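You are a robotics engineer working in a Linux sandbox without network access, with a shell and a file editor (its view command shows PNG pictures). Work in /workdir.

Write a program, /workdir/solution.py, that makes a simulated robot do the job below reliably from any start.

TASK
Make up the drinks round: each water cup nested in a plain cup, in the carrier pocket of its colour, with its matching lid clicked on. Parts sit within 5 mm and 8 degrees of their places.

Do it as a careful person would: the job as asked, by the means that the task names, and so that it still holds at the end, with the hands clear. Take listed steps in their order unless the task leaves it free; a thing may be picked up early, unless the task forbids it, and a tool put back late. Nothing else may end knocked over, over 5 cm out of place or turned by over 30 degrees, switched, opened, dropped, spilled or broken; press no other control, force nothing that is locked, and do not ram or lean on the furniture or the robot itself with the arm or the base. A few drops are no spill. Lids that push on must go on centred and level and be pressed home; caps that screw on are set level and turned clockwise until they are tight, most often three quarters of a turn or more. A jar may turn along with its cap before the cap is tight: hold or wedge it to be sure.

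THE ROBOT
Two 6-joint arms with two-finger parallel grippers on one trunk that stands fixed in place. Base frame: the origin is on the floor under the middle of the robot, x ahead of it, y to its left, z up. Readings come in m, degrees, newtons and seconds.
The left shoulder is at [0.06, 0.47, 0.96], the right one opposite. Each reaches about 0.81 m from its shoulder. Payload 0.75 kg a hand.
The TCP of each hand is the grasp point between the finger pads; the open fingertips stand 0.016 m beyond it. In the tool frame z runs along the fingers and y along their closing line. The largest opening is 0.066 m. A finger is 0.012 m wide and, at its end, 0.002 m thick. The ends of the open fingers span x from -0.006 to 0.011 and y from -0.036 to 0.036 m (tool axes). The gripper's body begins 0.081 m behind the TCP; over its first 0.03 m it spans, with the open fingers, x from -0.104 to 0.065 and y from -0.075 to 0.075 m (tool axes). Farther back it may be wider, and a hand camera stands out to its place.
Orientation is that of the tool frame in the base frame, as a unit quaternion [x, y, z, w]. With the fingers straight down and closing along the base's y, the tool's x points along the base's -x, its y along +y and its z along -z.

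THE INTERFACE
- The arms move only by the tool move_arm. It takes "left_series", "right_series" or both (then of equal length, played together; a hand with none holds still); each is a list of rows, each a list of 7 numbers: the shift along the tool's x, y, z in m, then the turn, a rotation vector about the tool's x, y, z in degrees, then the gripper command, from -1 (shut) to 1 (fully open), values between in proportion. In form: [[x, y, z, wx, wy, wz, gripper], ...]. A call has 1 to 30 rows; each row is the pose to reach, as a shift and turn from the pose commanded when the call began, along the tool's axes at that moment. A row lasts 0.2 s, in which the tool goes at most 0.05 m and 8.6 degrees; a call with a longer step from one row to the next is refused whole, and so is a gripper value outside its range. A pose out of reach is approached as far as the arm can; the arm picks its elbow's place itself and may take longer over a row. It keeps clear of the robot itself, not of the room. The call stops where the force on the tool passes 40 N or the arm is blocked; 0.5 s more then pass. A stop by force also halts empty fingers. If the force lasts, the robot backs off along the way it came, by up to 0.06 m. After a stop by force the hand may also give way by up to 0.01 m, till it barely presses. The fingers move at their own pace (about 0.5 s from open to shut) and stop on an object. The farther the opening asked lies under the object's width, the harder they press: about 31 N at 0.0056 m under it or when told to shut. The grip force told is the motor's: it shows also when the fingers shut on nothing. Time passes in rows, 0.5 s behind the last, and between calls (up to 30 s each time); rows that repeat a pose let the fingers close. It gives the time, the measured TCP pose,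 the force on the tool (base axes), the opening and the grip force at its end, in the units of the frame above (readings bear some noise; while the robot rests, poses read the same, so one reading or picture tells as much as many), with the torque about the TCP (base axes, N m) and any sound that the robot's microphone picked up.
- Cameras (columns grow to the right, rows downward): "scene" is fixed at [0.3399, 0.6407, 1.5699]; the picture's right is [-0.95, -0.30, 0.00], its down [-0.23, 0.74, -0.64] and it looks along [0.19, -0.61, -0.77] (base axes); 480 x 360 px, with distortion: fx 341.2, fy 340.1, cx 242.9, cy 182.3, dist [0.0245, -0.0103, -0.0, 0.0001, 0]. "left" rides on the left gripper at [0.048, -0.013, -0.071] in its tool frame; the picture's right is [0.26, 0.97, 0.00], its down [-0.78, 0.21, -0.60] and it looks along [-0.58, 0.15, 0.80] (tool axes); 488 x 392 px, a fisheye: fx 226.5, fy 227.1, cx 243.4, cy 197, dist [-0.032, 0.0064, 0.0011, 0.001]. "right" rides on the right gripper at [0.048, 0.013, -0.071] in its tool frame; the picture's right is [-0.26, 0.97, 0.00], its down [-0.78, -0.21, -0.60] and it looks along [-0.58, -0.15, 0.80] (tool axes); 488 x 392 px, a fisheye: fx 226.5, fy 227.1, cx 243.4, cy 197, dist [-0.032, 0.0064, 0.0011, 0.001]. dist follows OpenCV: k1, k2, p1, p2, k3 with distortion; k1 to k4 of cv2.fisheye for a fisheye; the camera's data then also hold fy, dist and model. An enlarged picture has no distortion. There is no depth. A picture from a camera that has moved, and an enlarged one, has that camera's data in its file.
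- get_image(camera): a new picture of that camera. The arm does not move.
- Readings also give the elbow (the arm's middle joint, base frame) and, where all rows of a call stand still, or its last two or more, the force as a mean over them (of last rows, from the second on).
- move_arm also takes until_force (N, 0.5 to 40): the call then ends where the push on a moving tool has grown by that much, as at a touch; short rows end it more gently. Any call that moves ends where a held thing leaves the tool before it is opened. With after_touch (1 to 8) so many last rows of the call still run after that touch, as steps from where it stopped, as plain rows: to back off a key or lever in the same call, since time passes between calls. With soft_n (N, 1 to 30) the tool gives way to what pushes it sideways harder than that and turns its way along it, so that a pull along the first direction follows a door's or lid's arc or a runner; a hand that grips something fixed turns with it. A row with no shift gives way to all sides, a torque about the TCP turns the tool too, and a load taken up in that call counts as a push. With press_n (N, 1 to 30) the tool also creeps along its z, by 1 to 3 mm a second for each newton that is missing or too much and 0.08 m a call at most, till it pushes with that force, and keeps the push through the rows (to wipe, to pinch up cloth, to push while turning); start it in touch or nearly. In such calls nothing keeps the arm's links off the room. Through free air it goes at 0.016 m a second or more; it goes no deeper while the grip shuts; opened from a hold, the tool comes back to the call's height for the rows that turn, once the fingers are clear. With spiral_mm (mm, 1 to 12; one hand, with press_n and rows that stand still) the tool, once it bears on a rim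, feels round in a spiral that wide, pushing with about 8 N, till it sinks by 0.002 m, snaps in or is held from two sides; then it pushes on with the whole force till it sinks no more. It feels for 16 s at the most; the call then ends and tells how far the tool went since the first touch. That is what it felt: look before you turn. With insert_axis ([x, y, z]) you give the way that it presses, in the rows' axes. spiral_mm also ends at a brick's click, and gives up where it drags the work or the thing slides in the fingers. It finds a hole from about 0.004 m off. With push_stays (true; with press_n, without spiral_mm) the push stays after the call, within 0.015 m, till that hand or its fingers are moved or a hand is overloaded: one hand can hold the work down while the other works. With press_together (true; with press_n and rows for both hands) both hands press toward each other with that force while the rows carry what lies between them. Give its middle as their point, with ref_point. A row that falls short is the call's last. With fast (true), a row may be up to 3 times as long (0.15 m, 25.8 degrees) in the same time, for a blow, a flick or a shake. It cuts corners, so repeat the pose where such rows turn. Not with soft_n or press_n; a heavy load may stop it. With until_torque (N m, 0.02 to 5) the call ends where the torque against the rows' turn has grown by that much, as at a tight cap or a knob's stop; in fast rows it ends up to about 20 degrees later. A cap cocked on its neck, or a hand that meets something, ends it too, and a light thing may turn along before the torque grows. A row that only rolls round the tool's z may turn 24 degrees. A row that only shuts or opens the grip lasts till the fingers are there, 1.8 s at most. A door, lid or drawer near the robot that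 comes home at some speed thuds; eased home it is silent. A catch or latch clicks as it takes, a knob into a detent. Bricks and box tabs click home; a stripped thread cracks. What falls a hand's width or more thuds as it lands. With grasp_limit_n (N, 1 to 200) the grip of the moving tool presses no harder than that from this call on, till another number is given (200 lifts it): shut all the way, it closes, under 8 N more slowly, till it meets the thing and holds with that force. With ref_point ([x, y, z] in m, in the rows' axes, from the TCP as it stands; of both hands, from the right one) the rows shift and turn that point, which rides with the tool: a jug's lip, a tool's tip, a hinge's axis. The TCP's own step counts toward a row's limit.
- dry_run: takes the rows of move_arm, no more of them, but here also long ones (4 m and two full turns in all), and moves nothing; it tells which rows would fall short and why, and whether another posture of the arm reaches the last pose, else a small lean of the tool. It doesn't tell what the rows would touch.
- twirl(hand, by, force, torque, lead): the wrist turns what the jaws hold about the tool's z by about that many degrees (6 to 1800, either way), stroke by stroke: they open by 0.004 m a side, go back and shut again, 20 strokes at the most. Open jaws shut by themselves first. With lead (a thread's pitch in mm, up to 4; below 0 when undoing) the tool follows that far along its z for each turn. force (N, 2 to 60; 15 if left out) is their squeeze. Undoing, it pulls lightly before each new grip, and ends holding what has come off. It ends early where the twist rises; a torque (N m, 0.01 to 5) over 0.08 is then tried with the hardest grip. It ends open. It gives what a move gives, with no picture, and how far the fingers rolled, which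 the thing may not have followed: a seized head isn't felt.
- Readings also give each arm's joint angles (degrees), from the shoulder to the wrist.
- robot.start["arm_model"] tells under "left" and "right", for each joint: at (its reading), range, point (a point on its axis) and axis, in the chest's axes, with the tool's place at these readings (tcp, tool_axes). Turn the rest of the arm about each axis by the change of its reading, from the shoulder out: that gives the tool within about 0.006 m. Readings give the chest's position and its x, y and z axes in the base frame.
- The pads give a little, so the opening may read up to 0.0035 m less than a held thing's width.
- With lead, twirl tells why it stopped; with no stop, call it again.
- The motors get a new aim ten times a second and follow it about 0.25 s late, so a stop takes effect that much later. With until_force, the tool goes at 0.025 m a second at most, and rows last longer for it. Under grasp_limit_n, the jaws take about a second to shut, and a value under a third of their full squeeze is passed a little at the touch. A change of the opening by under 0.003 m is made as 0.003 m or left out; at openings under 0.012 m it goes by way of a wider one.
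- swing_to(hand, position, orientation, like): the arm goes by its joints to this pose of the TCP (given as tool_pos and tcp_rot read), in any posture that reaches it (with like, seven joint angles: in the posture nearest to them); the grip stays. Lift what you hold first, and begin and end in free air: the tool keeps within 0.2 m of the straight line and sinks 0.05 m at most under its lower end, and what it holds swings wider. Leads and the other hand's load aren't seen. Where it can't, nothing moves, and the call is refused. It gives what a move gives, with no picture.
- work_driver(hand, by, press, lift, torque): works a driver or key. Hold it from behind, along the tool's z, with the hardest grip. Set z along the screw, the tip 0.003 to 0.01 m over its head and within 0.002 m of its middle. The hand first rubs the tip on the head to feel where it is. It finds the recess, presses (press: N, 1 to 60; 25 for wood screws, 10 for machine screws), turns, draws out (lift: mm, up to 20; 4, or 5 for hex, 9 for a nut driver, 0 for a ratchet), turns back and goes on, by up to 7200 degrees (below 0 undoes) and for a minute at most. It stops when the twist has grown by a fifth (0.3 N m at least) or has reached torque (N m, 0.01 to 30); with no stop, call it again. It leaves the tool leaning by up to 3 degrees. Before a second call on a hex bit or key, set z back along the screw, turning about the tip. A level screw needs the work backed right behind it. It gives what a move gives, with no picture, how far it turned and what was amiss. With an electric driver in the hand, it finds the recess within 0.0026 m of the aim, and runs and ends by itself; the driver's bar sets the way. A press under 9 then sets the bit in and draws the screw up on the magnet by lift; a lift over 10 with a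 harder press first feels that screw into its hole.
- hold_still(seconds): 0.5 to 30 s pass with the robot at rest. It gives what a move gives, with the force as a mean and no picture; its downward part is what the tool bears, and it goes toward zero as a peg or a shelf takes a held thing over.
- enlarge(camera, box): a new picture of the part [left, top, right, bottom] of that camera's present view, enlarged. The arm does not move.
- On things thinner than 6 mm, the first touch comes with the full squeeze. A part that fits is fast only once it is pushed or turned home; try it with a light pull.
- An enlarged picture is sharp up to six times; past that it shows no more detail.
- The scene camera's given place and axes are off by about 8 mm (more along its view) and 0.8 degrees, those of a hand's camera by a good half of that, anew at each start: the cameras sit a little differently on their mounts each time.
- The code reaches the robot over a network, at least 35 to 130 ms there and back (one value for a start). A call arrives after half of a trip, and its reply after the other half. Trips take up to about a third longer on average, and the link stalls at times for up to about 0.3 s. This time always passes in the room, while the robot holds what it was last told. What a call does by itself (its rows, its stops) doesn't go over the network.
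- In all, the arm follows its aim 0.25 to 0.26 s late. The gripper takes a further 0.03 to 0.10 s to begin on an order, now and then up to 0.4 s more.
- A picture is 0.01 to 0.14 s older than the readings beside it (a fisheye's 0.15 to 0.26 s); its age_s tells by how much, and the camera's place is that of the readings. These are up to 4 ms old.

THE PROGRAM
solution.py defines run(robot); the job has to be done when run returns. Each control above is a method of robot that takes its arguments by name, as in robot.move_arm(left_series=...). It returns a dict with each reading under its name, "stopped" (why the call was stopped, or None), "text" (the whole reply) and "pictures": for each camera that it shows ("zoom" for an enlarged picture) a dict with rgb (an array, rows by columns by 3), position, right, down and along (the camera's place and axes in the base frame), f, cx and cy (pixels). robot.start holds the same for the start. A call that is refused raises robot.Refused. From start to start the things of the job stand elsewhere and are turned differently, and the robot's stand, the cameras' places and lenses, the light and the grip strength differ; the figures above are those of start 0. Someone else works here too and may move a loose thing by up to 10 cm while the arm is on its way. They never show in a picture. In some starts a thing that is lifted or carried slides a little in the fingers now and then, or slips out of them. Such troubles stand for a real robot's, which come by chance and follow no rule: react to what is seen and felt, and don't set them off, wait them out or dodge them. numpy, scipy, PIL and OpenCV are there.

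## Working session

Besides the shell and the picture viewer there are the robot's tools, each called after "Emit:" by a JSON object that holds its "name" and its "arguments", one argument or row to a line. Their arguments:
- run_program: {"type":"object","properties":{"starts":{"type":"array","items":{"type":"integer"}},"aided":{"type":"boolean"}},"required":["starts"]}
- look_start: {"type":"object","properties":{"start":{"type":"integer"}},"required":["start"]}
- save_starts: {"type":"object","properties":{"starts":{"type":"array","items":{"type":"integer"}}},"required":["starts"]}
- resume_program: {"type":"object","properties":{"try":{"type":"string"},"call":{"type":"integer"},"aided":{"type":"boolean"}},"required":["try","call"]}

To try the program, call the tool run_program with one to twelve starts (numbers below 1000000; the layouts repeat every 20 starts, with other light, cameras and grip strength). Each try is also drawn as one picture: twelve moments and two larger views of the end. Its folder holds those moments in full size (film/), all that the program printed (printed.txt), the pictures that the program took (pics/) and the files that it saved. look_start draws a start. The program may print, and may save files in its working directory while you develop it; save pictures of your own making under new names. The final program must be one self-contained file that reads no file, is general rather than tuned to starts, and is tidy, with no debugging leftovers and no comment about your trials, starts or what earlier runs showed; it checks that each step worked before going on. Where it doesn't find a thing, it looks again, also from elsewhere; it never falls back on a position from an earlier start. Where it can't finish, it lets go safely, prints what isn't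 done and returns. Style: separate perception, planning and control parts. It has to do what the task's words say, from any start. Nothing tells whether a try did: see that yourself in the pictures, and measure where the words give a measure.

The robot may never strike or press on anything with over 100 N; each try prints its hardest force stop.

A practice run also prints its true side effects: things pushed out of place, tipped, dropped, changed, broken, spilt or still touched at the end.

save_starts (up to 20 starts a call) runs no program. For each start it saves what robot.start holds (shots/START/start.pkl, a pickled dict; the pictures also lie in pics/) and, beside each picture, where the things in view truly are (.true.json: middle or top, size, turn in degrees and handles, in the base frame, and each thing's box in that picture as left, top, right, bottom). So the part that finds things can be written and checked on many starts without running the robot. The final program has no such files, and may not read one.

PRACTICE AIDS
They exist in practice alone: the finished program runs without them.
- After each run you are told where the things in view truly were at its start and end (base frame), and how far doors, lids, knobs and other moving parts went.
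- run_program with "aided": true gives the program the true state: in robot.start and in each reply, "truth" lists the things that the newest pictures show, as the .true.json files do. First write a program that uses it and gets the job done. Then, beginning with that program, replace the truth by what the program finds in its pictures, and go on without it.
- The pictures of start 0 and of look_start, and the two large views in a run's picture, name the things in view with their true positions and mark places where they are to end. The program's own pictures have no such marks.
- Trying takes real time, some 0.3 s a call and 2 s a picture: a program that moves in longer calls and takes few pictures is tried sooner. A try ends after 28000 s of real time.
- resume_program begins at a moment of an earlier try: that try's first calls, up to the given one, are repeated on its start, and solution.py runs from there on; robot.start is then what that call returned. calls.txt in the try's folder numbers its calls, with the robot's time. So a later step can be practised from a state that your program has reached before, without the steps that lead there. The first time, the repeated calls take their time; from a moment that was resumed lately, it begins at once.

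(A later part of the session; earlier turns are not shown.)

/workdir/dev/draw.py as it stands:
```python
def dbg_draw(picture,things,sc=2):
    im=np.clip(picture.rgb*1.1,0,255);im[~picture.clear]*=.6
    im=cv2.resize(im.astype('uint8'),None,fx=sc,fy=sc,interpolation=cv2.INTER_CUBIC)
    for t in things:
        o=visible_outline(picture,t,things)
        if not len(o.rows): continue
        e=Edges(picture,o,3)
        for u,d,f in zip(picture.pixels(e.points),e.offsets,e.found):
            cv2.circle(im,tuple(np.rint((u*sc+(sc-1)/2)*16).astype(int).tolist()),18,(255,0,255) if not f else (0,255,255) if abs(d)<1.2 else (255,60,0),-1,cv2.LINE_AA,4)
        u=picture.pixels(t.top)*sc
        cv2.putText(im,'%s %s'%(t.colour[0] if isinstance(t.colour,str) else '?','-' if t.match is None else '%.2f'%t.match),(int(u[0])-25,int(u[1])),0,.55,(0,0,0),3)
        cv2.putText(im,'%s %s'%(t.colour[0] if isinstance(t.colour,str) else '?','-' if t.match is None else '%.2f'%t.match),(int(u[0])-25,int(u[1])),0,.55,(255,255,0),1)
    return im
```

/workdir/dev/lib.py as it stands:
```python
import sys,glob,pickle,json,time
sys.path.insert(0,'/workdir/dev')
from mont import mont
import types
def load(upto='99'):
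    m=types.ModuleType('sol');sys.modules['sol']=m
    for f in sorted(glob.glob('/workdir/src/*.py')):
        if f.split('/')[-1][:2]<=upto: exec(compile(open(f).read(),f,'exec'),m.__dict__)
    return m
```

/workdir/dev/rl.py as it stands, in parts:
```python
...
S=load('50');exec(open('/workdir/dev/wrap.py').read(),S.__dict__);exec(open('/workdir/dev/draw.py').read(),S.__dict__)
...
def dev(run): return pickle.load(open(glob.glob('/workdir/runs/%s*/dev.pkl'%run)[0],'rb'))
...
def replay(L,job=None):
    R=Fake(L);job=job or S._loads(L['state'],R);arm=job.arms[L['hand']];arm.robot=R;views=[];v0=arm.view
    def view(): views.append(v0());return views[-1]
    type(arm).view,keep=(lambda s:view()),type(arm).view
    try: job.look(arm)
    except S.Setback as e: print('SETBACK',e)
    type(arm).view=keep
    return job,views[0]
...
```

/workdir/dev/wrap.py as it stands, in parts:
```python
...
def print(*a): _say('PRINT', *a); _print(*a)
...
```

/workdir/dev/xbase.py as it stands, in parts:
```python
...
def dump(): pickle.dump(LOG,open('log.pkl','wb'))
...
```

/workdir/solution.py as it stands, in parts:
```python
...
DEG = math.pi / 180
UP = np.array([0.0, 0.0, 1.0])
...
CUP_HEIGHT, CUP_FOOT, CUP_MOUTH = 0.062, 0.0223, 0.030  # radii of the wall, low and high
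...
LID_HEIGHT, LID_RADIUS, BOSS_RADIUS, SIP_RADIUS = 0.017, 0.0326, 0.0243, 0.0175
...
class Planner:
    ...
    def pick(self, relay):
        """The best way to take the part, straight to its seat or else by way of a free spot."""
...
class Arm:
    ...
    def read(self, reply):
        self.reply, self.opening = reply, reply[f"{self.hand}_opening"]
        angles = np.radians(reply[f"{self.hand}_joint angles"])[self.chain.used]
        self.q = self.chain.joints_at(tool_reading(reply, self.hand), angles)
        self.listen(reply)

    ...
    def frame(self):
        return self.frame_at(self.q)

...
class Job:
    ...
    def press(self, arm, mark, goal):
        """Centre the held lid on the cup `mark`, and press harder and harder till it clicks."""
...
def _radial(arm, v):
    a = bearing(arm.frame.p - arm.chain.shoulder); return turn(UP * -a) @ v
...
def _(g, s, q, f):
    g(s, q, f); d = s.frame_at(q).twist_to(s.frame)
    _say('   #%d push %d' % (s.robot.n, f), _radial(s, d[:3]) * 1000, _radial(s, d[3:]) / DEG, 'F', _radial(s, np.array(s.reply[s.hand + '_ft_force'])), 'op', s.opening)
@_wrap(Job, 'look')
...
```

View /workdir/runs/020_start33/film.png

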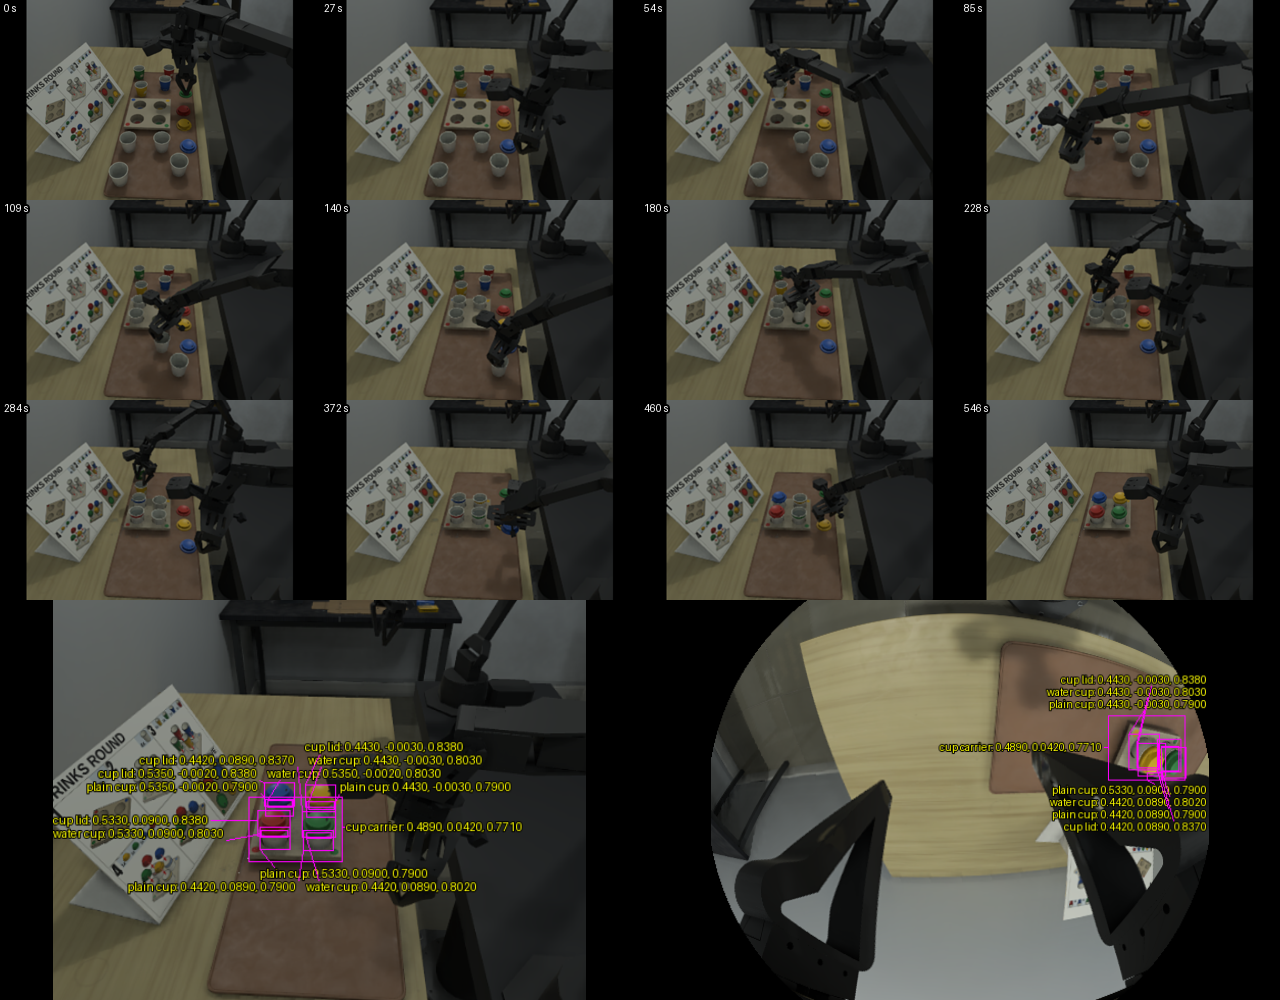

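```bash
cd /workdir; sed -n 175,206p runs/020_start33/log.txt | cut -c1-215; echo; sed -n 182,192p runs/020_start41/log.txt | cut -c1-215; echo; sed -n 380,446p runs/020_start41/log.txt | grep -v "stops so far" | cut -c1-215
```

```text
TAKE right red water cup [ 412.1 -286.9  755.1] pocket 0 tilt 52 cost 8.4
   #131 r move n19 err [ 0.   0.4 -1. ] [-0.4  0.3  0.4] want [-18.65, -56.36, 100.29, -20.38, -67.04, 17.38] miss [0.15, 0.2, -0.16, -0.34, 0.23, -0.17] F [9.8, 5.9, -2.5]
  #132 LOOK45 r t236 [0.7 1.1 0.3] [0.  0.1 0.2]  C:97 ywc:87 rwc:100 gwc:96 pc:85 bwc:76 
   #133 r move n12 err [ 2.  -2.4 -0.6] [-0.   0.1 -0.4] want [-1.61, 16.41, 3.62, 10.24, -20.21, -12.81] miss [-0.23, 0.3, -0.47, 0.3, 0.29, -0.16] F [3.7, 0.3, 6.5]
   #134 r move n1 err [ 1.9 -0.5 -0.2] [-0.  -0.1  0.1] want [1.06, -0.34, 0.54, 3.25, -0.18, -1.7] miss [-0.13, 0.29, -0.29, -0.25, -0.16, 0.07] F [7.8, 1.1, -5.4]
   #135 r move n1 err [-1.1 -0.8 -2.2] [-0.3  0.2  0.4] want [0.37, -0.3, 0.3, 1.26, 0.18, -0.6] miss [-0.15, 0.35, 0.08, -0.34, -0.22, -0.3] F [7.4, 2.7, -6.5]
  #136 LOOK46 r t243 [0.  0.2 0.4] [ 0.1 -0.1  0. ]  C:98 ywc:80 rwc:87 gwc:100 pc:86 
  steered z0.779 [-0.6 -0.5 -1.8] [-0.3  0.1  0.6] q [ 26.   11.5 144.5  -9.3 -27.3   4.7]
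   #137 r move n5 err [5.6 0.7 1.5] [-0.1 -0.7 -0.1] want [0.15, 5.41, -0.11, 1.51, -5.35, -1.06] miss [0.32, 0.37, -0.69, 0.71, -0.34, -0.39] F [-6.2, -4.2, 5.9]
   #138 r move n1 err [-1.3  1.2 -1.6] [-0.1  0.4  0.4] want [-0.15, -0.37, 0.7, -0.12, 0.35, 0.15] miss [0.07, 0.11, -0.04, -0.48, 0.35, 0.14] F [5.9, 4.2, -9.7]
   #139 r move n1 err [-0.5 -0.1  0.2] [ 0.   0.2 -0.1] want [-0.11, -0.1, 0.03, 0.32, -0.35, -0.08] miss [0.05, -0.18, -0.04, 0.15, 0.43, -0.02] F [-2.2, 0.0, -7.2]
  #140 LOOK47 r t248 [-0.   0.  -0.3] [ 0.  -0.1  0. ]  C:87 rwc:84 gwc:97 
  steered z0.755 [-0.3  0.  -0. ] [ 0.   0.1 -0. ] q [ 26.4  16.8 144.4  -7.2 -32.2   3.5]
   #141 fingers 0.047 -> 0.0540 force 6.1 drift [ 0.9 -0.3  0.3]
   #142 r move n10 err [-0.3  0.1 -0.7] [-0.2  0.4  0.2] want [0.92, -22.11, -3.35, -1.89, 25.47, 4.05] miss [0.01, 0.12, -0.2, -1.03, 0.42, 0.77] F [-0.4, -1.2, -10.1]
  #143 LOOK48 r t254 [ 0.1 -0.   0.2] [-0.1  0.1  0. ] HELD 0.85 sq0.092 [ 1.  -0.5  0.2] [-0.4 -0.3  0. ] C:97 ywc:88 pc:89 bwc:74 
STEP at call 143
 DELIVER red water cup
   #144 r move n19 err [-2.   0.1  0.2] [ 0.2  0.1 -0. ] want [23.01, 59.18, -96.98, 5.24, 37.51, -3.22] miss [-0.04, -0.64, 1.16, 0.19, -0.45, -0.01] F [-17.0, -20.9, -2.1]
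  #145 LOOK49 r t260 [-0.4 -0.4  0.3] [ 0.  0. -0.] HELD 0.86 sq0.094 [-0.4  0.1  0.1] [0.1 0.6 0. ] pc:96 
   #146 r move n6 err [-2.7  1.1 -3.5] [0.2 0.7 0.1] want [0.15, 2.28, 1.75, -1.19, -4.7, 1.01] miss [0.02, -0.04, 0.4, 0.45, 0.31, -0.31] F [4.5, 4.1, 4.1]
   #147 r move n1 err [-0.6  1.2 -0.8] [0.3 0.1 0. ] want [0.0, 0.04, -0.41, -0.64, -0.3, 0.54] miss [0.03, -0.03, 0.15, 0.37, 0.01, -0.13] F [-8.1, -7.5, -2.8]
  #148 LOOK50 r t264 [ 0.1  0.  -0.3] [-0.  0.  0.] HELD 0.80 sq0.096 [-0.2 -0.1  0.1] [-0.2 -0.1  0. ] pc:87 
  steered z0.829 [-0.7  1.2 -1. ] [-0.   0.1  0.2] q [50.5 55.5 46.6 -5.5 26.4  5.7]
   #149 r move n9 err [-2.8  1.8 -4.2] [ 0.2  0.3 -0.1] want [-0.1, 4.42, 1.55, -0.87, -6.02, 0.97] miss [0.13, -0.16, 0.97, -0.2, -0.46, 0.46] F [-0.5, 0.2, 3.3]
   #150 r move n1 err [-1.7  0.8 -1.1] [0.1 0.5 0.3] want [-0.1, 0.16, -0.98, -0.2, 0.48, 0.02] miss [-0.04, -0.06, 0.08, 1.05, 0.42, -1.1] F [-16.6, -18.7, 1.1]
   #151 r move n1 err [ 1.4 -0.1  2.8] [-0.1 -0.3  0.1] want [0.01, 0.05, -0.07, -0.73, -0.43, 0.71] miss [-0.03, -0.05, -0.3, 0.26, 0.06, -0.4] F [-4.4, -5.7, -0.4]
   #152 r move n1 err [-0.7  0.6 -0.3] [0.2 0.1 0.1] want [0.04, 0.05, 0.29, -0.43, -0.06, 0.6] miss [-0.02, -0.12, 0.26, 0.51, -0.08, -0.42] F [-0.8, -0.8, -0.7]
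   #153 fingers 0.066 -> 0.0657 force 0.1 drift [0.  0.6 0.2]
   #154 r move n9 err [1.  1.9 0. ] [ 0.3 -0.1  0.4] want [0.04, -6.0, -4.37, 0.99, 10.36, -1.05] miss [-0.03, 0.19, -0.3, 1.06, -0.04, -0.9] F [-3.8, -3.8, -7.2]
  #155 LOOK51 r t276 [-0.1 -1.  -0. ] [-0.  0. -0.]  rwc:100 
 SEATED red water cup [-1.8  2.1 -0.9] [   1.2   -0.9 -162. ] 1.0 [532.   89.2 771.6]

   #137 r move n1 err [ 0.1  0.1 -0.3] [ 0.1 -0.3  0.2] want [-0.09, 0.49, -0.04, 0.48, -0.14, -0.26] miss [-0.22, 0.24, 0.13, -0.58, -0.65, 0.32] F [-1.9, 0.1, 6.7]
  #138 LOOK47 r t232 [ 0.  -0.1 -0.2] [ 0.  -0.1 -0.1]  C:78 ywc:81 rl:99 rwc:89 gwc:100 gl:100 
  steered z0.755 [ 0.5  0.1 -0.6] [ 0.2 -0.4  0.2] q [ 26.6  15.4 149.1  -6.7 -36.    5.1]
   #139 fingers 0.047 -> 0.0540 force 6.0 drift [ 1.6 -0.5  1.3]
   #140 r move n10 err [-1.4  0.7 -1.8] [-0.1  0.1  0.4] want [1.04, -24.52, -3.21, -2.55, 27.7, 5.04] miss [-0.04, 0.12, 0.27, -1.45, -0.28, 1.11] F [2.0, -1.1, -9.9]
  #141 LOOK48 r t238 [0.2 0.3 0.1] [-0.1  0.1  0. ] HELD 0.91 sq0.078 [ 2.  -1.   0.5] [-0.1  0.8  0. ] gwc:100 pc:93 
STEP at call 141
 DELIVER red water cup
   #142 r move n19 err [-1.2  0.3 -5.3] [0.3 0.3 0. ] want [17.34, 62.68, -100.78, 19.74, 37.09, -20.02] miss [-0.07, 0.15, 0.6, 0.7, -0.44, -0.49] F [-17.7, -18.8, -1.0]
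  #143 LOOK49 r t243 [-0.3  0.1  0. ] [0.1 0.  0. ] HELD 0.84 sq0.090 [-0.7  0.1  0.9] [-0.1 -1.  -0. ] pc:83 
   #144 r move n5 err [ 0.8  1.1 -2.8] [-0.   0.1 -0.1] want [0.07, 2.92, -1.56, -0.68, -0.75, 0.49] miss [0.16, 0.54, -0.57, -0.61, 0.11, 0.69] F [-17.3, -16.0, 1.4]

TAKE right green lid [ 370.8 -177.7  754.6] pocket 1 tilt 32 cost 3.6
   #282 r move n20 err [ 0.4  1.8 -1.4] [ 0.3 -0.2  0.4] want [11.96, -25.94, 49.38, -39.08, -3.63, 107.82] miss [0.12, -0.02, 0.28, 0.01, -0.62, 0.06] F [8.4, 10.4, -3.1]
  #283 LOOK92 r t475 [-0.9 -0.4  0.8] [-0.  -0.1  0. ]  C:95 gl:100 yl:89 
   #284 r move n14 err [-0.9  1.   0.3] [0.4 0.1 0. ] want [-0.05, 11.48, 2.86, -6.69, -10.28, 11.7] miss [-0.04, -0.22, 0.12, 0.55, -0.14, -0.45] F [-0.2, 1.5, 5.0]
  #285 LOOK93 r t480 [-0.4 -0.2 -0.3] [-0.1 -0.1 -0. ]  C:100 gl:100 
  steered z0.779 [-1.3  0.7  0.1] [ 0.3  0.1 -0.2] q [ 58.   28.9 107.6 -44.7  49.4 118.1]
   #286 r move n6 err [1.5 1.1 1.1] [ 0.3 -0.4  0.1] want [0.03, 3.6, -0.19, -2.61, -2.26, 3.44] miss [-0.02, -0.2, -0.01, 0.08, -0.35, -0.0] F [-5.7, -7.9, 5.2]
   #287 r move n1 err [ 0.9  0.3 -0.2] [ 0.  -0.1  0.1] want [0.02, 0.18, 0.04, -0.12, 0.3, -0.03] miss [-0.01, 0.07, -0.1, -0.08, -0.13, -0.02] F [-3.0, -4.5, 3.6]
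  #288 LOOK94 r t484 [0.  0.  0.1] [-0. -0.  0.]  gl:100 
  steered z0.755 [ 1.   0.3 -0.1] [ 0.  -0.1  0.1] q [ 58.   32.5 107.4 -47.4  47.  121.5]
   #289 fingers 0.040 -> 0.0505 force 8.9 drift [-0.1  0.6 -0.4]
   #290 r move n11 err [ 0.2  0.1 -0.4] [ 0.4 -0.   0.2] want [-0.0, -14.5, -3.56, 9.09, 13.59, -15.03] miss [-0.16, -0.11, 0.14, 0.26, -0.42, -0.37] F [-1.1, -1.1, -8.3]
  #291 LOOK95 r t489 [-0.2  0.3 -0.4] [-0.  -0.1  0.1] HELD 1.00 sq0.001 [1.3 0.8 0.4] [ 0.5 -0.3  0.4] C:94 yl:95 
STEP at call 291
 DELIVER green lid
   #292 r move n19 err [-1.6 -0.9 -1.6] [ 0.2  0.5 -0.4] want [-5.65, 33.52, -59.03, 35.03, -8.01, -100.08] miss [-0.1, 0.05, 0.03, 0.08, 0.42, 0.28] F [-15.6, -19.7, -1.8]
  #293 LOOK96 r t495 [ 0.5 -0.1 -0.1] [ 0.1  0.1 -0. ] HELD 1.00 sq0.002 [-0.2  0.  -0. ] [ 0.1  0.1 -0.5] C:98 pc:91 gwc:91 bl:93 yl:97 
   #294 r move n6 err [-1.5  0.3 -3.1] [ 0.   0.4 -0.3] want [0.13, 1.05, 3.68, -0.05, -5.45, -0.72] miss [0.07, 0.1, 0.27, -0.23, 0.04, 0.48] F [3.9, 4.1, 4.5]
   #295 r move n1 err [0.8 0.7 2.1] [ 0.2  0.  -0.2] want [-0.07, -0.1, -0.27, 0.22, -0.04, -0.46] miss [0.04, 0.14, -0.68, 0.09, 0.58, 0.21] F [-2.5, -3.1, -7.0]
   #296 r move n1 err [-0.6  0.4  0.1] [-0.1  0.2  0.3] want [-0.04, -0.14, 0.68, -0.08, -0.58, -0.24] miss [0.01, 0.03, -0.16, 0.12, 0.35, -0.43] F [14.9, 20.9, -1.4]
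  #297 LOOK97 r t500 [-0.1  0.   0.1] [ 0.1  0.  -0. ] HELD 1.00 sq0.004 [-0.1  0.   0.1] [ 0.  -0.   0.4] C:100 pc:84 bl:92 yl:83 
  steered z0.841 [-0.4  0.5  0.4] [-0.   0.3  0.7] q [52.2 52.5 48.5 -2.6 47.3  5. ]
   #298 r move n1 err [-0.4  0.4 -3.3] [0.2 0.4 0.1] want [0.06, 0.13, 0.66, -0.52, -1.05, 0.98] miss [-0.04, 0.43, -0.32, 0.35, 0.26, -0.31] F [5.6, 7.1, 3.8]
   #299 r move n1 err [-0.8 -0.3 -2.8] [ 0.3  0.4 -0.2] want [0.04, -0.43, 0.32, -0.36, -0.26, 0.33] miss [-0.09, 0.28, -0.14, 0.26, 0.22, 0.05] F [14.3, 19.3, -1.6]
   #300 r move n1 err [-0.1 -0.4 -1.2] [0.  0.1 0.1] want [0.09, -0.28, 0.14, -0.26, -0.22, -0.04] miss [-0.07, 0.11, 0.0, 0.16, -0.03, -0.26] F [15.0, 21.2, -1.9]
   #301 push 2 [-1.2  0.4 -3.4] [0.2 0.4 0. ] F [-15.9   0.6   1.9] op 0.0502
   #302 push 5 [-1.7  0.5 -4.1] [0.1 0.6 0.1] F [3.6 0.8 6.7] op 0.0502
   #303 push 8 [-2.6  0.4 -5.1] [0.  0.8 0.1] F [-11.8  -0.1   7.3] op 0.0502
   #304 push 11 [-3.2  0.6 -6.5] [0.  0.9 0.3] F [-0.1  0.7 12. ] op 0.0502
   #305 r move n3 err [-1.6 -1.4 -0.8] [-0.1  0.5 -0.1] want [0.06, -0.61, -0.71, -0.34, 0.33, 0.58] miss [-0.08, -0.02, 0.02, -0.12, 0.46, 0.01] F [0.6, 0.1, -5.8]
   #306 r move n1 err [-0.7  1.5 -0.7] [ 0.1  0.1 -0.2] want [0.09, 0.02, -0.02, 0.09, -0.46, 0.04] miss [0.14, -0.11, 0.33, -0.1, -0.16, 0.39] F [6.7, 6.6, -0.6]
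   #307 r move n1 err [0.3 1.  0.3] [ 0.2  0.2 -0.1] want [-0.14, 0.11, -0.33, 0.1, 0.16, -0.38] miss [0.07, 0.23, -0.57, 0.09, 0.52, 0.12] F [-14.8, -19.2, -0.1]
  #308 LOOK98 r t515 [ 0.  -0.2 -0.1] [-0.  -0.1 -0. ] HELD 0.98 sq0.005 [0.8 0.  0.6] [ 0.7 -3.1 -1.4] C:100 pc:43 bl:89 yl:78 
   #309 r move n3 err [0.2 0.7 0.6] [0.3 0.1 0. ] want [-0.02, 2.69, -6.13, 0.21, 6.43, -2.0] miss [-0.04, 0.2, -0.55, 0.38, 0.49, -0.14] F [-16.0, -21.0, -0.9]
  #310 LOOK99 r t517 [-0.1  0.  -0.1] [-0. -0.  0.] HELD 1.00 sq0.010 [-0.1  0.1  0.1] [0.  0.  0.7] C:100 pc:49 bl:92 yl:82 
  steered z0.841 [-0.2  0.7  0.6] [0.3 0.1 0.7] q [52.2 55.6 41.6 -2.5 54.2  3.9]
   #311 r move n1 err [ 0.5 -1.2  2.3] [ 0.  -0.2  0.1] want [0.16, 0.16, 0.58, -0.87, -0.82, 1.11] miss [-0.15, -0.18, -0.02, 0.2, 0.0, -0.33] F [4.0, 4.3, 4.3]
   #312 r move n1 err [-0.5 -1.2 -0.1] [0.1 0.2 0.1] want [0.16, 0.18, 0.02, -0.22, -0.0, 0.38] miss [-0.17, 0.01, -0.05, 0.3, 0.18, -0.43] F [-11.5, -15.1, 0.9]
   #313 r move n1 err [-0.1 -1.3  0.2] [-0.  -0.   0.2] want [0.17, -0.01, 0.05, -0.3, -0.18, 0.42] miss [-0.15, -0.07, 0.11, 0.18, -0.07, -0.45] F [2.4, 2.2, -0.2]
   #314 r move n1 err [ 0.7 -0.   0.5] [-0.3 -0.3  0.1] want [0.15, 0.07, -0.12, -0.19, 0.07, 0.46] miss [0.07, -0.07, 0.14, -0.3, -0.33, 0.07] F [1.2, 0.8, 3.8]
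   #315 push 2 [-1.4  0.7 -5. ] [0.1 0.6 0.1] F [3.5 0.2 4.4] op 0.0502
   #316 push 5 [-2.1  0.7 -7.3] [0.1 0.8 0.1] F [13.  -0.   6.7] op 0.0502
   #317 push 8 [-2.4  0.7 -7.9] [0.1 0.8 0.1] F [-1.1 -0.1  9. ] op 0.0502
   #318 push 11 [-3.   1.1 -8.9] [0.1 1.  0.2] F [-1.1 -0.2 11.3] op 0.0502
   #319 push 14 [-4.3  1.  -9.6] [0.2 1.2 0. ] F [10.4  0.3 15.5] op 0.0502
   #320 r move n3 err [ 0.  -1.2  1.4] [ 0.   0.  -0.3] want [-0.09, -0.49, -1.25, 0.04, 0.81, -0.01] miss [-0.08, -0.01, -0.26, -0.09, 0.31, 0.21] F [12.7, 18.8, -2.3]
   #321 r move n1 err [-0.2 -0.1  0.3] [0.1 0.1 0. ] want [0.08, 0.01, 0.26, 0.09, -0.31, -0.2] miss [-0.04, 0.01, -0.1, 0.13, 0.15, -0.09] F [11.3, 14.1, 1.8]
  #322 LOOK100 r t532 [0.3 0.1 0.2] [-0. -0. -0.] HELD 0.98 sq0.006 [ 1.  -0.2  0.7] [-1.1 -6.2 -0.8] C:100 pc:83 bl:88 yl:85 
   #323 r move n6 err [3.8 0.2 8.5] [-0.1 -1.   0.1] want [-0.48, 12.12, -22.51, 1.94, 19.65, -1.82] miss [0.02, 1.29, -4.0, -0.02, 1.73, -0.1] F [-6.7, -7.1, 4.6]
   #324 r move n3 err [ 5.7 -0.4 25.5] [ 0.  -2.1  0. ] want [-0.03, -1.29, 4.0, 0.04, -1.72, 0.03] miss [-0.06, 0.57, -5.54, 0.07, 2.9, -0.11] F [-2.3, -3.9, 1.5]
   #325 r move n6 err [3.6 0.3 8.1] [ 0.  -1.2 -0.2] want [0.06, -0.57, 5.54, -0.07, -2.89, 0.1] miss [0.04, -0.36, -0.55, -0.06, -0.25, 0.29] F [7.9, 10.7, 10.9]
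   #326 r move n3 err [3.9 0.4 7.6] [-0.1 -1.   0.1] want [-0.04, 0.36, 0.55, 0.06, 0.25, -0.28] miss [0.04, 1.1, -3.42, -0.03, 1.32, -0.12] F [1.0, 2.4, 8.8]
   #327 r move n3 err [1.1 0.5 9.4] [-0.1 -0.4 -0.1] want [-0.04, -1.1, 3.42, 0.03, -1.32, 0.12] miss [0.09, 0.2, -2.11, -0.14, 1.5, 0.2] F [-4.8, -6.5, -3.0]
  #328 LOOK101 r t543 [-0.1  0.2 -0.5] [-0.   0.1  0.1] HELD 0.97 sq0.006 [ 1.6 -0.1  0.4] [ -0.  -11.6  -1.2] C:100 bl:94 yl:83 
   #329 r move n34 err [111.7  13.  113.6] [ -0.1 -29.8   2.1] want [-0.12, 16.8, 2.11, 0.24, 34.27, -1.21] miss [1.54, -17.49, 5.92, 0.15, -18.24, -0.63] F [-11.4, -15.6, -0.4]
PRINT Setback: the right arm was stopped: stopped in row 22 (right hand): the force on the tool passed its limit at 40 N (the readings are from after the stop); the commanded pose is now the measured one
   #330 r move n8 err [ 8.1 -1.1 20.7] [-0.6 -2.9 -0.5] want [-0.0, 4.24, -5.92, 0.02, 23.26, 0.07] miss [0.01, -2.51, 0.17, -0.37, -0.57, 0.52] F [4.0, 4.9, -3.6]
STEP at call 330
 DELIVER green lid
   #332 r move n11 err [-4.1 -0.3  2.4] [-0.5 -0.  -0. ] want [3.19, -33.51, 48.74, -1.74, -48.91, 11.49] miss [0.17, -1.05, 1.4, -0.55, -0.37, 0.33] F [11.2, 16.7, -0.1]
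   #333 r move n16 err [-2.9  0.1  4.4] [-0.1 -0.2 -0.2] want [-0.17, 9.34, 4.73, 0.19, -14.04, 0.36] miss [0.08, -1.11, 1.23, -0.24, -0.3, 0.41] F [0.4, 0.9, 3.7]
  #334 LOOK102 r t561 [ 0.6 -0.5  0.2] [ 0.1  0.1 -0.1] HELD 1.00 sq0.010 [13.8 -2.7  3.6] [ -6.6 -13.9  17.1] C:98 gwc:39 rl:94 
```

```bash
cd /workdir/dev; cat > tr.py <<'E'
"""tr.py RUN x y i j : truth of things near (x,y) in looks i..j"""
import pickle,sys,glob,numpy as np
D=pickle.load(open(glob.glob('/workdir/runs/%s*/dev.pkl'%sys.argv[1])[0],'rb')); p=np.array(sys.argv[2:4],float)
for i in range(int(sys.argv[4]),int(sys.argv[5])+1):
    L=D['looks'][i]; print(i,'#%d'%L['n'],' | '.join('%s %s y%s t%s'%(t['name'],np.round(np.array(t['centre'])*1000,1).tolist(),t['yaw'],t.get('tilt')) for t in L['truth'] if np.linalg.norm(t['centre'][:2]-p)<.045))
E
python3 tr.py 020_start41 .481 .062 95 104; python3 tr.py 020_start41 .484 -.033 90 104 | cut -c1-200; OMP_NUM_THREADS=1 python3 rl.py 020_start41 96 97 98 100 101 102 >/dev/null
```

```text
95 #291 plain cup [483.0, 60.0, 790.0] y109.0 t0 | water cup [483.0, 60.0, 804.0] y37.0 t0
96 #293 plain cup [483.0, 60.0, 790.0] y109.0 t0 | water cup [483.0, 60.0, 804.0] y37.0 t0 | cup lid [482.0, 57.0, 879.0] y-90.0 t0
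97 #297 plain cup [483.0, 60.0, 790.0] y109.0 t0 | water cup [483.0, 60.0, 804.0] y37.0 t0 | cup lid [481.0, 59.0, 851.0] y-89.0 t1
98 #308 plain cup [483.0, 61.0, 790.0] y109.0 t0 | water cup [483.0, 61.0, 803.0] y37.0 t0 | cup lid [481.0, 59.0, 851.0] y-91.0 t4
99 #310 plain cup [483.0, 61.0, 790.0] y109.0 t0 | water cup [483.0, 61.0, 803.0] y37.0 t0 | cup lid [481.0, 59.0, 851.0] y-89.0 t0
100 #322 plain cup [482.0, 60.0, 790.0] y110.0 t0 | water cup [482.0, 60.0, 802.0] y38.0 t0 | cup lid [481.0, 59.0, 851.0] y-90.0 t7
101 #328 plain cup [485.0, 62.0, 790.0] y110.0 t0 | water cup [485.0, 62.0, 802.0] y38.0 t0 | cup lid [475.0, 52.0, 840.0] y-91.0 t9
102 #334 plain cup [483.0, 61.0, 790.0] y116.0 t0 | water cup [483.0, 61.0, 801.0] y44.0 t0
103 #336 plain cup [483.0, 61.0, 790.0] y116.0 t0 | water cup [483.0, 61.0, 801.0] y44.0 t0
104 #344 plain cup [483.0, 61.0, 790.0] y116.0 t0 | water cup [483.0, 61.0, 802.0] y44.0 t0
90 #273 plain cup [482.0, -31.0, 790.0] y-177.0 t0 | water cup [482.0, -31.0, 804.0] y-77.0 t0 | cup lid [482.0, -32.0, 849.0] y-90.0 t0
91 #281 plain cup [483.0, -31.0, 790.0] y-178.0 t0 | water cup [483.0, -31.0, 804.0] y-78.0 t0 | cup lid [483.0, -31.0, 839.0] y-90.0 t0
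92 #283 plain cup [483.0, -31.0, 790.0] y-178.0 t0 | water cup [483.0, -31.0, 804.0] y-78.0 t0 | cup lid [483.0, -31.0, 839.0] y-90.0 t0
93 #285 plain cup [483.0, -31.0, 790.0] y-178.0 t0 | water cup [483.0, -31.0, 804.0] y-78.0 t0 | cup lid [483.0, -31.0, 839.0] y-90.0 t0
94 #288 plain cup [483.0, -31.0, 790.0] y-178.0 t0 | water cup [483.0, -31.0, 804.0] y-78.0 t0 | cup lid [483.0, -31.0, 839.0] y-90.0 t0
95 #291 plain cup [483.0, -31.0, 790.0] y-178.0 t0 | water cup [483.0, -31.0, 804.0] y-78.0 t0 | cup lid [483.0, -31.0, 840.0] y-90.0 t0
96 #293 plain cup [483.0, -31.0, 790.0] y-178.0 t0 | water cup [483.0, -31.0, 804.0] y-78.0 t0 | cup lid [483.0, -31.0, 840.0] y-90.0 t0
97 #297 plain cup [483.0, -31.0, 790.0] y-178.0 t0 | water cup [483.0, -31.0, 804.0] y-78.0 t0 | cup lid [483.0, -31.0, 840.0] y-90.0 t0
98 #308 plain cup [483.0, -31.0, 790.0] y-178.0 t0 | water cup [483.0, -31.0, 805.0] y-77.0 t0 | cup lid [483.0, -31.0, 841.0] y-90.0 t0
99 #310 plain cup [483.0, -31.0, 790.0] y-178.0 t0 | water cup [483.0, -31.0, 805.0] y-77.0 t0 | cup lid [483.0, -31.0, 841.0] y-90.0 t0
100 #322 plain cup [483.0, -31.0, 790.0] y-178.0 t0 | water cup [483.0, -31.0, 805.0] y-77.0 t0 | cup lid [483.0, -31.0, 841.0] y-89.0 t0
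101 #328 plain cup [483.0, -31.0, 790.0] y-178.0 t0 | water cup [483.0, -31.0, 805.0] y-77.0 t0 | cup lid [483.0, -31.0, 841.0] y-89.0 t0
102 #334 plain cup [484.0, -33.0, 790.0] y-162.0 t0 | water cup [484.0, -33.0, 800.0] y-54.0 t0 | cup lid [484.0, -33.0, 835.0] y-56.0 t0
103 #336 plain cup [484.0, -33.0, 790.0] y-162.0 t0 | water cup [484.0, -33.0, 800.0] y-54.0 t0 | cup lid [484.0, -33.0, 835.0] y-56.0 t0
104 #344 plain cup [484.0, -33.0, 790.0] y-162.0 t0 | water cup [484.0, -33.0, 801.0] y-54.0 t0 | cup lid [484.0, -33.0, 837.0] y-56.0 t0
```

View /workdir/pics/m.png

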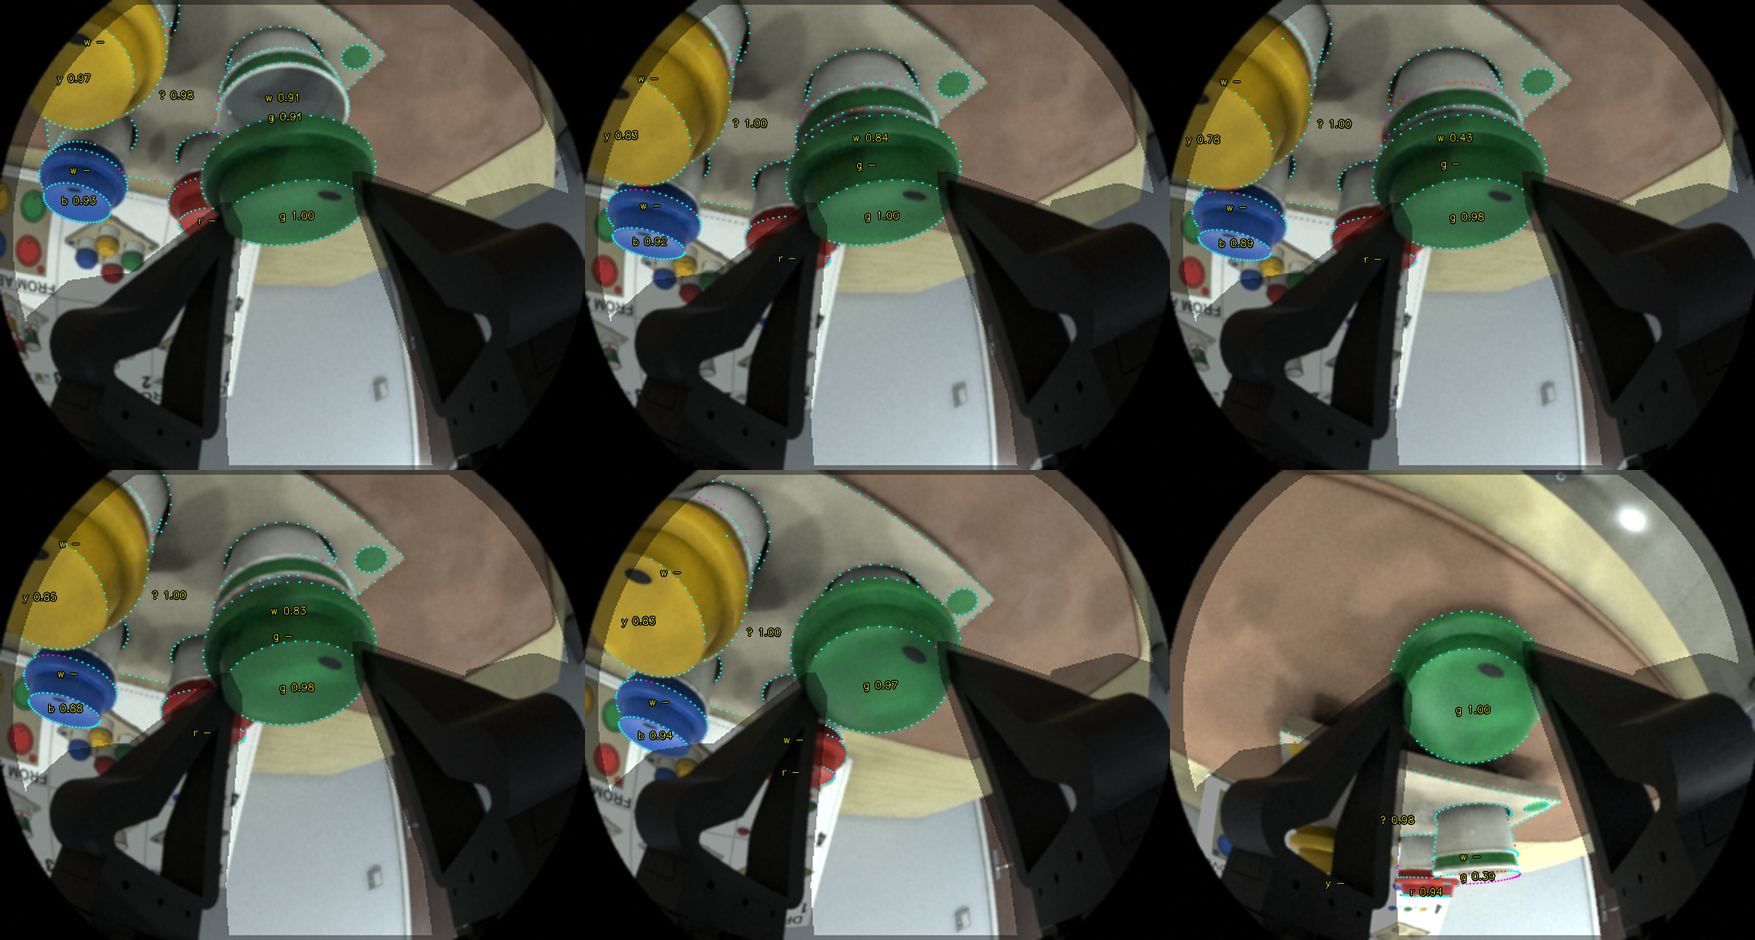

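```bash
cd /workdir/dev; cat > s1.py <<'E'
"""lid presses: belief error and true offsets (radial, tangential, z)"""
from rl import *
import re,io,contextlib
rows=[]
for run in sorted(sum((glob.glob('/workdir/runs/%s_*'%a) for a in sys.argv[1:]),[])):
    D=pickle.load(open(run+'/dev.pkl','rb')); log=open(run+'/log.txt').read().split('\n')
    calls={c[0]:c for c in D['calls']}
    for k,l in enumerate(log):
        if ' push 2 ' not in l: continue
        n=int(l.split()[0][1:]); i=max(j for j,L in enumerate(D['looks']) if L['n']<n); L=D['looks'][i]
        if i+1>=len(D['looks']): continue
        with contextlib.redirect_stdout(io.StringIO()): job,v=replay(L)
        arm=job.arms[L['hand']]; cup=job.scene.stacks[job.pick.pocket][-1]; lid=arm.held
        near=lambda nm,p:min((t for t in L['truth'] if t['name']==nm),key=lambda t:np.linalg.norm(t['centre']-p),default=None)
        lc=arm.frame@(UP*LID_HEIGHT/2); cc=cup.pose@(UP*CUP_HEIGHT/2); tl,tc=near('cup lid',lc),near('water cup',cc) 
        if tc is None or np.linalg.norm(tc['centre']-cc)>.02: tc=dict(near('plain cup',cc)); tc['centre']=np.array(tc['centre'])+[0,0,.013]
        e=S._radial(arm,(np.array(tl['centre'])-tc['centre'])-(lc-cc))*1000   # true minus believed offset
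        seat=job.scene.seat(job.pick.pocket,2); ps=[]; click=None
        m=n
        while m in calls and (m==n or any(x.startswith('   #%d push'%m) for x in log[k:k+30])):
            r=calls[m][3]; arm.read({**r}); ps.append(S._radial(arm,arm.frame.p-seat.p)*1000+e)
            if r.get('heard'): click=len(ps)
            m+=1
            if any(x.startswith('   #%d push 2 '%m) for x in log[k:k+30]): break
        tilt=np.degrees(np.arccos(-arm.grip.R[2,2]))
        rows.append((run[-11:],L['hand'][0],tilt,np.degrees(arm.q[2]),e,np.array(ps),click,S._radial(arm,cup.pose.R[:,2])[:2]/DEG))
pickle.dump(rows,open('/tmp/press.pkl','wb'))
E=np.array([r[4] for r in rows]); print(len(rows),'belief err mean',E.mean(0),'sd',E.std(0))
for j in range(3): P=np.array([r[5][min(j,len(r[5])-1)] for r in rows]); print('push',j,'true offset mean',P.mean(0),'sd',P.std(0))
print('clicks at',np.unique([r[6] or 0 for r in rows],return_counts=True))
for r in sorted(rows,key=lambda r:-np.linalg.norm(r[5][min(1,len(r[5])-1)][:2]))[:14]+[r for r in rows if not r[6]]: print(r[0],r[1],'tilt %.0f elbow %.0f'%r[2:4],r[4],*r[5][:4],r[6],r[7])
E
OMP_NUM_THREADS=1 python3 s1.py 015 016 020; cp ../solution.py /tmp/dev_solution.py; printf 'def run(robot):\n    pass\n' > ../solution.py
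```

```text
149 belief err mean [0.1 0.1 0.2] sd [0.9 0.6 1.6]
push 0 true offset mean [-1.1  0.1  2. ] sd [1.1 0.8 2. ]
push 1 true offset mean [-1.6  0.1  0.4] sd [1.  0.7 1.4]
push 2 true offset mean [-2.1  0.2 -0.5] sd [1.  0.8 1.3]
clicks at (array([0, 1, 2, 3, 4, 5]), array([31,  1,  5, 34, 71,  7]))
016_start35 r tilt 16 elbow 72 [-1.6 -0.1  1. ] [-4.  -0.2  3.7] [-4.4 -0.3  1.8] [-4.9 -0.4  0.6] [-4.8 -0.8  0. ] None [0.1 0.4]
016_start21 l tilt 32 elbow 57 [-1.6  0.2  0.7] [-2.2  0.5  4. ] [-4.3  0.5  0.6] [-4.2  0.7 -0.3] [-4.8  0.9 -1.2] None [ 0.6 -0.4]
020_start33 l tilt 32 elbow 50 [-0.8  1.4  1. ] [-3.   1.8  1.2] [-4.   1.4  0.3] [-4.3  1.3 -0.2] [-4.7  1.6 -1.3] 4 [ 0.1 -0.8]
020_start41 r tilt 29 elbow 43 [-2.5 -0.3  2.9] [-3.1  0.3  3.5] [-3.9  0.3  1.2] [-4.1  0.3  0.6] [-4.8  0.7 -0.4] None [-0.3  0.1]
020_start32 l tilt 32 elbow 53 [-0.9  0.6  1.2] [-2.   2.2  2.2] [-2.6  2.7  1.2] [-2.7  2.7 -0.6] 3 [-0.1 -0.6]
016_start37 l tilt 24 elbow 90 [-0.9  0.2  1. ] [-3.6  0.2  1.8] [-3.6 -0.1  1.1] [-4.5  0.5  0.3] [-4.6  0.3 -0.3] None [-0.1 -0.4]
016_start28 r tilt 16 elbow 80 [-0.3  0.2 -0.5] [-2.6 -0.2  1.4] [-3.5  0.5  0.2] [-3.8  0.7 -0.5] [-4.5  0.6 -1.8] 4 [-0.3  0.1]
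020_start41 r tilt 19 elbow 59 [-1.5  0.2  2.1] [-2.4  0.6  3.6] [-3.5  0.2  1.6] [-3.6  0.2  1.1] [-4.5 -0.4 -0.7] 4 [ 0.3 -0.1]
020_start41 l tilt 16 elbow 65 [-1.3 -0.5  3. ] [-1.1 -1.3  6.9] [-3.2 -1.4  3.2] [-3.3 -1.4  2.5] [-3.8 -0.9  1.3] None [ 0.1 -0.1]
020_start34 l tilt 28 elbow 91 [-1.7  0.1  0.3] [-3.5  0.5  1.4] [-3.4  0.5  0.5] [-4.1  0.4 -0. ] [-5.2  0.4 -1.2] 4 [-0.1  0.3]
020_start33 l tilt 20 elbow 62 [-0.5  0.1 -0.3] [-0.9  1.6  4.6] [-3.   1.6  0.9] [-3.8  1.4 -0.2] [-4.2  1.5 -0.6] None [-0.4 -0.4]
020_start41 r tilt 32 elbow 50 [-1.5  0.4  2.1] [-2.8  0.4  2.7] [-3.3  0.5  2. ] [-4.2  0.4  1. ] [-4.9  0.6 -0.4] None [-0.3  0. ]
020_start26 r tilt 20 elbow 69 [-1.   0.4  0.8] [-1.1 -0.1  5.4] [-3.3 -0.5  0.8] [-3.6 -0.4  0.3] [-4.3 -0.8 -0.2] None [-0.3  0.2]
020_start24 r tilt 24 elbow 63 [-1.2 -0.7  0.3] [-2.2 -1.4  2.2] [-3.  -1.4 -0.4] [-3.9 -1.8 -1.2] [-4.1 -1.8 -1.7] None [0.5 0.3]
015_start12 l tilt 20 elbow 60 [-0.6  0.1  1.1] [-1.6  0.7  3.7] [-3.   0.5  1.2] [-3.5  0.7  0.2] [-3.8  0.9 -0.7] None [-0.5  0.1]
015_start16 l tilt 16 elbow 60 [-1.  -0.2 -0.3] [-0.9  0.6  1.7] [-1.5  0.8  0.4] [-1.6  1.3 -0.2] [-2.2  1.1 -0.8] None [0.1 0.6]
015_start16 l tilt 15 elbow 58 [-0.2 -0.3 -8.3] [-1.6  0.3 -7.5] None [0.1 0.6]
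015_start16 l tilt 16 elbow 61 [-0.3  0.2  0.2] [-1.2  0.1  3.6] [-2.1  1.4  0.9] [-2.   1.7  0.2] [-2.3  1.9 -0.4] None [ 0.2 -0. ]
015_start16 l tilt 12 elbow 93 [-0.4 -0.5  0.3] [-0.5  0.4  5.2] [-1.3  0.4  2.7] [-2.3  0.3  0.6] [-2.3  1.   0.3] None [0.3 0.3]
016_start21 l tilt 32 elbow 57 [-1.6  0.2  0.7] [-2.2  0.5  4. ] [-4.3  0.5  0.6] [-4.2  0.7 -0.3] [-4.8  0.9 -1.2] None [ 0.6 -0.4]
016_start22 r tilt 15 elbow 86 [ 0.4 -0.3 -1. ] [ 0.8 -0.6  3.3] [-0.2  0.   1.4] [-1.9 -0.1 -0.3] [-2.8  0.3 -0.8] None [0.1 0.2]
016_start25 r tilt 16 elbow 90 [-0.8 -0.2 -0.1] [-2.5 -0.2  0.9] [-2.8 -0.2  0.1] [-3.5 -0.  -0.7] [-4.   0.  -1.2] None [-0.   0.1]
016_start26 r tilt 16 elbow 65 [ 0.4 -0.1 -0.6] [-0.6  0.3  1.3] [-1.3  0.2 -0.6] [-2.1  0.2 -1.1] [-2.7  0.1 -1.8] None [-0.2 -0.3]
016_start27 r tilt 16 elbow 61 [-0.  0. -0.] [-0.9  0.4  1.1] [-0.9 -0.1 -0.2] [-1.6 -0.4 -0.9] [-1.9 -0.6 -1.4] None [-0.6  0.3]
016_start27 r tilt 16 elbow 87 [-0.3 -0.4  0.1] [-1.3 -1.2  2.8] [-2.3 -1.1  1. ] [-2.5 -0.9  0. ] [-3.3 -1.5 -0.5] None [-0.1  0.3]
016_start29 r tilt 16 elbow 71 [-0.6  0.4 -0.2] [-1.1 -0.   3.7] [-2.1 -0.   0.7] [-2.5  0.3 -0. ] [-3.3  0.3 -0.4] None [0.  0.2]
016_start35 r tilt 16 elbow 72 [-1.6 -0.1  1. ] [-4.  -0.2  3.7] [-4.4 -0.3  1.8] [-4.9 -0.4  0.6] [-4.8 -0.8  0. ] None [0.1 0.4]
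016_start37 l tilt 24 elbow 90 [-0.9  0.2  1. ] [-3.6  0.2  1.8] [-3.6 -0.1  1.1] [-4.5  0.5  0.3] [-4.6  0.3 -0.3] None [-0.1 -0.4]
016_start38 r tilt 16 elbow 95 [0.1 0.4 0.3] [-0.3 -0.2  4.8] [-2.5 -0.1  0.7] [-2.7 -0.   0.3] [-3.4 -0.3 -0.3] None [0.2 0.8]
020_start24 r tilt 24 elbow 63 [-1.2 -0.7  0.3] [-2.2 -1.4  2.2] [-3.  -1.4 -0.4] [-3.9 -1.8 -1.2] [-4.1 -1.8 -1.7] None [0.5 0.3]
020_start26 r tilt 20 elbow 69 [-1.   0.4  0.8] [-1.1 -0.1  5.4] [-3.3 -0.5  0.8] [-3.6 -0.4  0.3] [-4.3 -0.8 -0.2] None [-0.3  0.2]
020_start26 r tilt 16 elbow 63 [0.2 0.  1. ] [-0.9  1.2  3.1] [-1.9  1.2  0.7] [-2.3  1.2 -0.3] [-2.7  0.9 -1.3] None [ 0.  -0.2]
020_start26 r tilt 16 elbow 88 [-0.4  0.4  0.2] [-0.9 -0.1  3.6] [-2.3 -0.1  0.7] [-3.3  0.1  0.1] [-3.8 -0.9 -1.1] None [-0.1 -0.1]
020_start26 r tilt 14 elbow 86 [ -0.7   0.6 -11.3] [-1.9  0.3 -9.3] None [-0.  -0.1]
020_start30 r tilt 20 elbow 63 [-0.5 -0.2  1.2] [-2.   0.3  2.4] [-2.9  0.2  1. ] [-3.6  0.3  0.4] [-3.5  0.  -0.8] None [0.  0.3]
020_start32 l tilt 2 elbow 62 [-0.7  0.   3.3] [-0.6 -0.2  7.6] [-2.2  0.1  1.6] [-2.2  0.1  1. ] [-3.3  0.  -0.5] None [-0.2  0.1]
020_start33 l tilt 20 elbow 62 [-0.5  0.1 -0.3] [-0.9  1.6  4.6] [-3.   1.6  0.9] [-3.8  1.4 -0.2] [-4.2  1.5 -0.6] None [-0.4 -0.4]
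020_start33 l tilt 32 elbow 98 [0.7 0.  0.6] [-1.1  0.2  1.5] [-1.  -0.3  0.8] [-1.3 -0.5  0.3] [-1.7 -0.4 -0.6] None [-0.5 -0.3]
020_start36 l tilt 11 elbow 66 [-1.  -1.  -0.1] [-1.5 -1.3  4.6] [-2.7 -1.2  0.6] [-3.2 -0.2  0. ] [-3.9 -0.2 -0.6] None [0.7 0. ]
020_start36 l tilt 12 elbow 93 [ 0.2 -0.9  0. ] [-0.8 -0.2  3.6] [-2.4  0.2  0.7] [-2.6  0.4  0.1] [-2.9  0.8 -0.5] None [0.2 0.5]
020_start41 r tilt 20 elbow 60 [-0.1  0.1  0.1] [-2.  -0.1  1.6] [-2.1  0.   1. ] [-2.4 -0.3  0.3] [-2.8 -0.2 -0.2] None [ 0.3 -0.1]
020_start41 r tilt 32 elbow 50 [-1.5  0.4  2.1] [-2.8  0.4  2.7] [-3.3  0.5  2. ] [-4.2  0.4  1. ] [-4.9  0.6 -0.4] None [-0.3  0. ]
020_start41 r tilt 29 elbow 43 [-2.5 -0.3  2.9] [-3.1  0.3  3.5] [-3.9  0.3  1.2] [-4.1  0.3  0.6] [-4.8  0.7 -0.4] None [-0.3  0.1]
020_start41 l tilt 16 elbow 65 [-1.3 -0.5  3. ] [-1.1 -1.3  6.9] [-3.2 -1.4  3.2] [-3.3 -1.4  2.5] [-3.8 -0.9  1.3] None [ 0.1 -0.1]
020_start42 r tilt 15 elbow 86 [0.6 0.2 0.8] [-0.4  0.8  2.2] [-0.8  0.5  0.9] [-0.8  0.8  0.4] [-1.3  0.8 -0.1] None [-0.2 -0. ]
```

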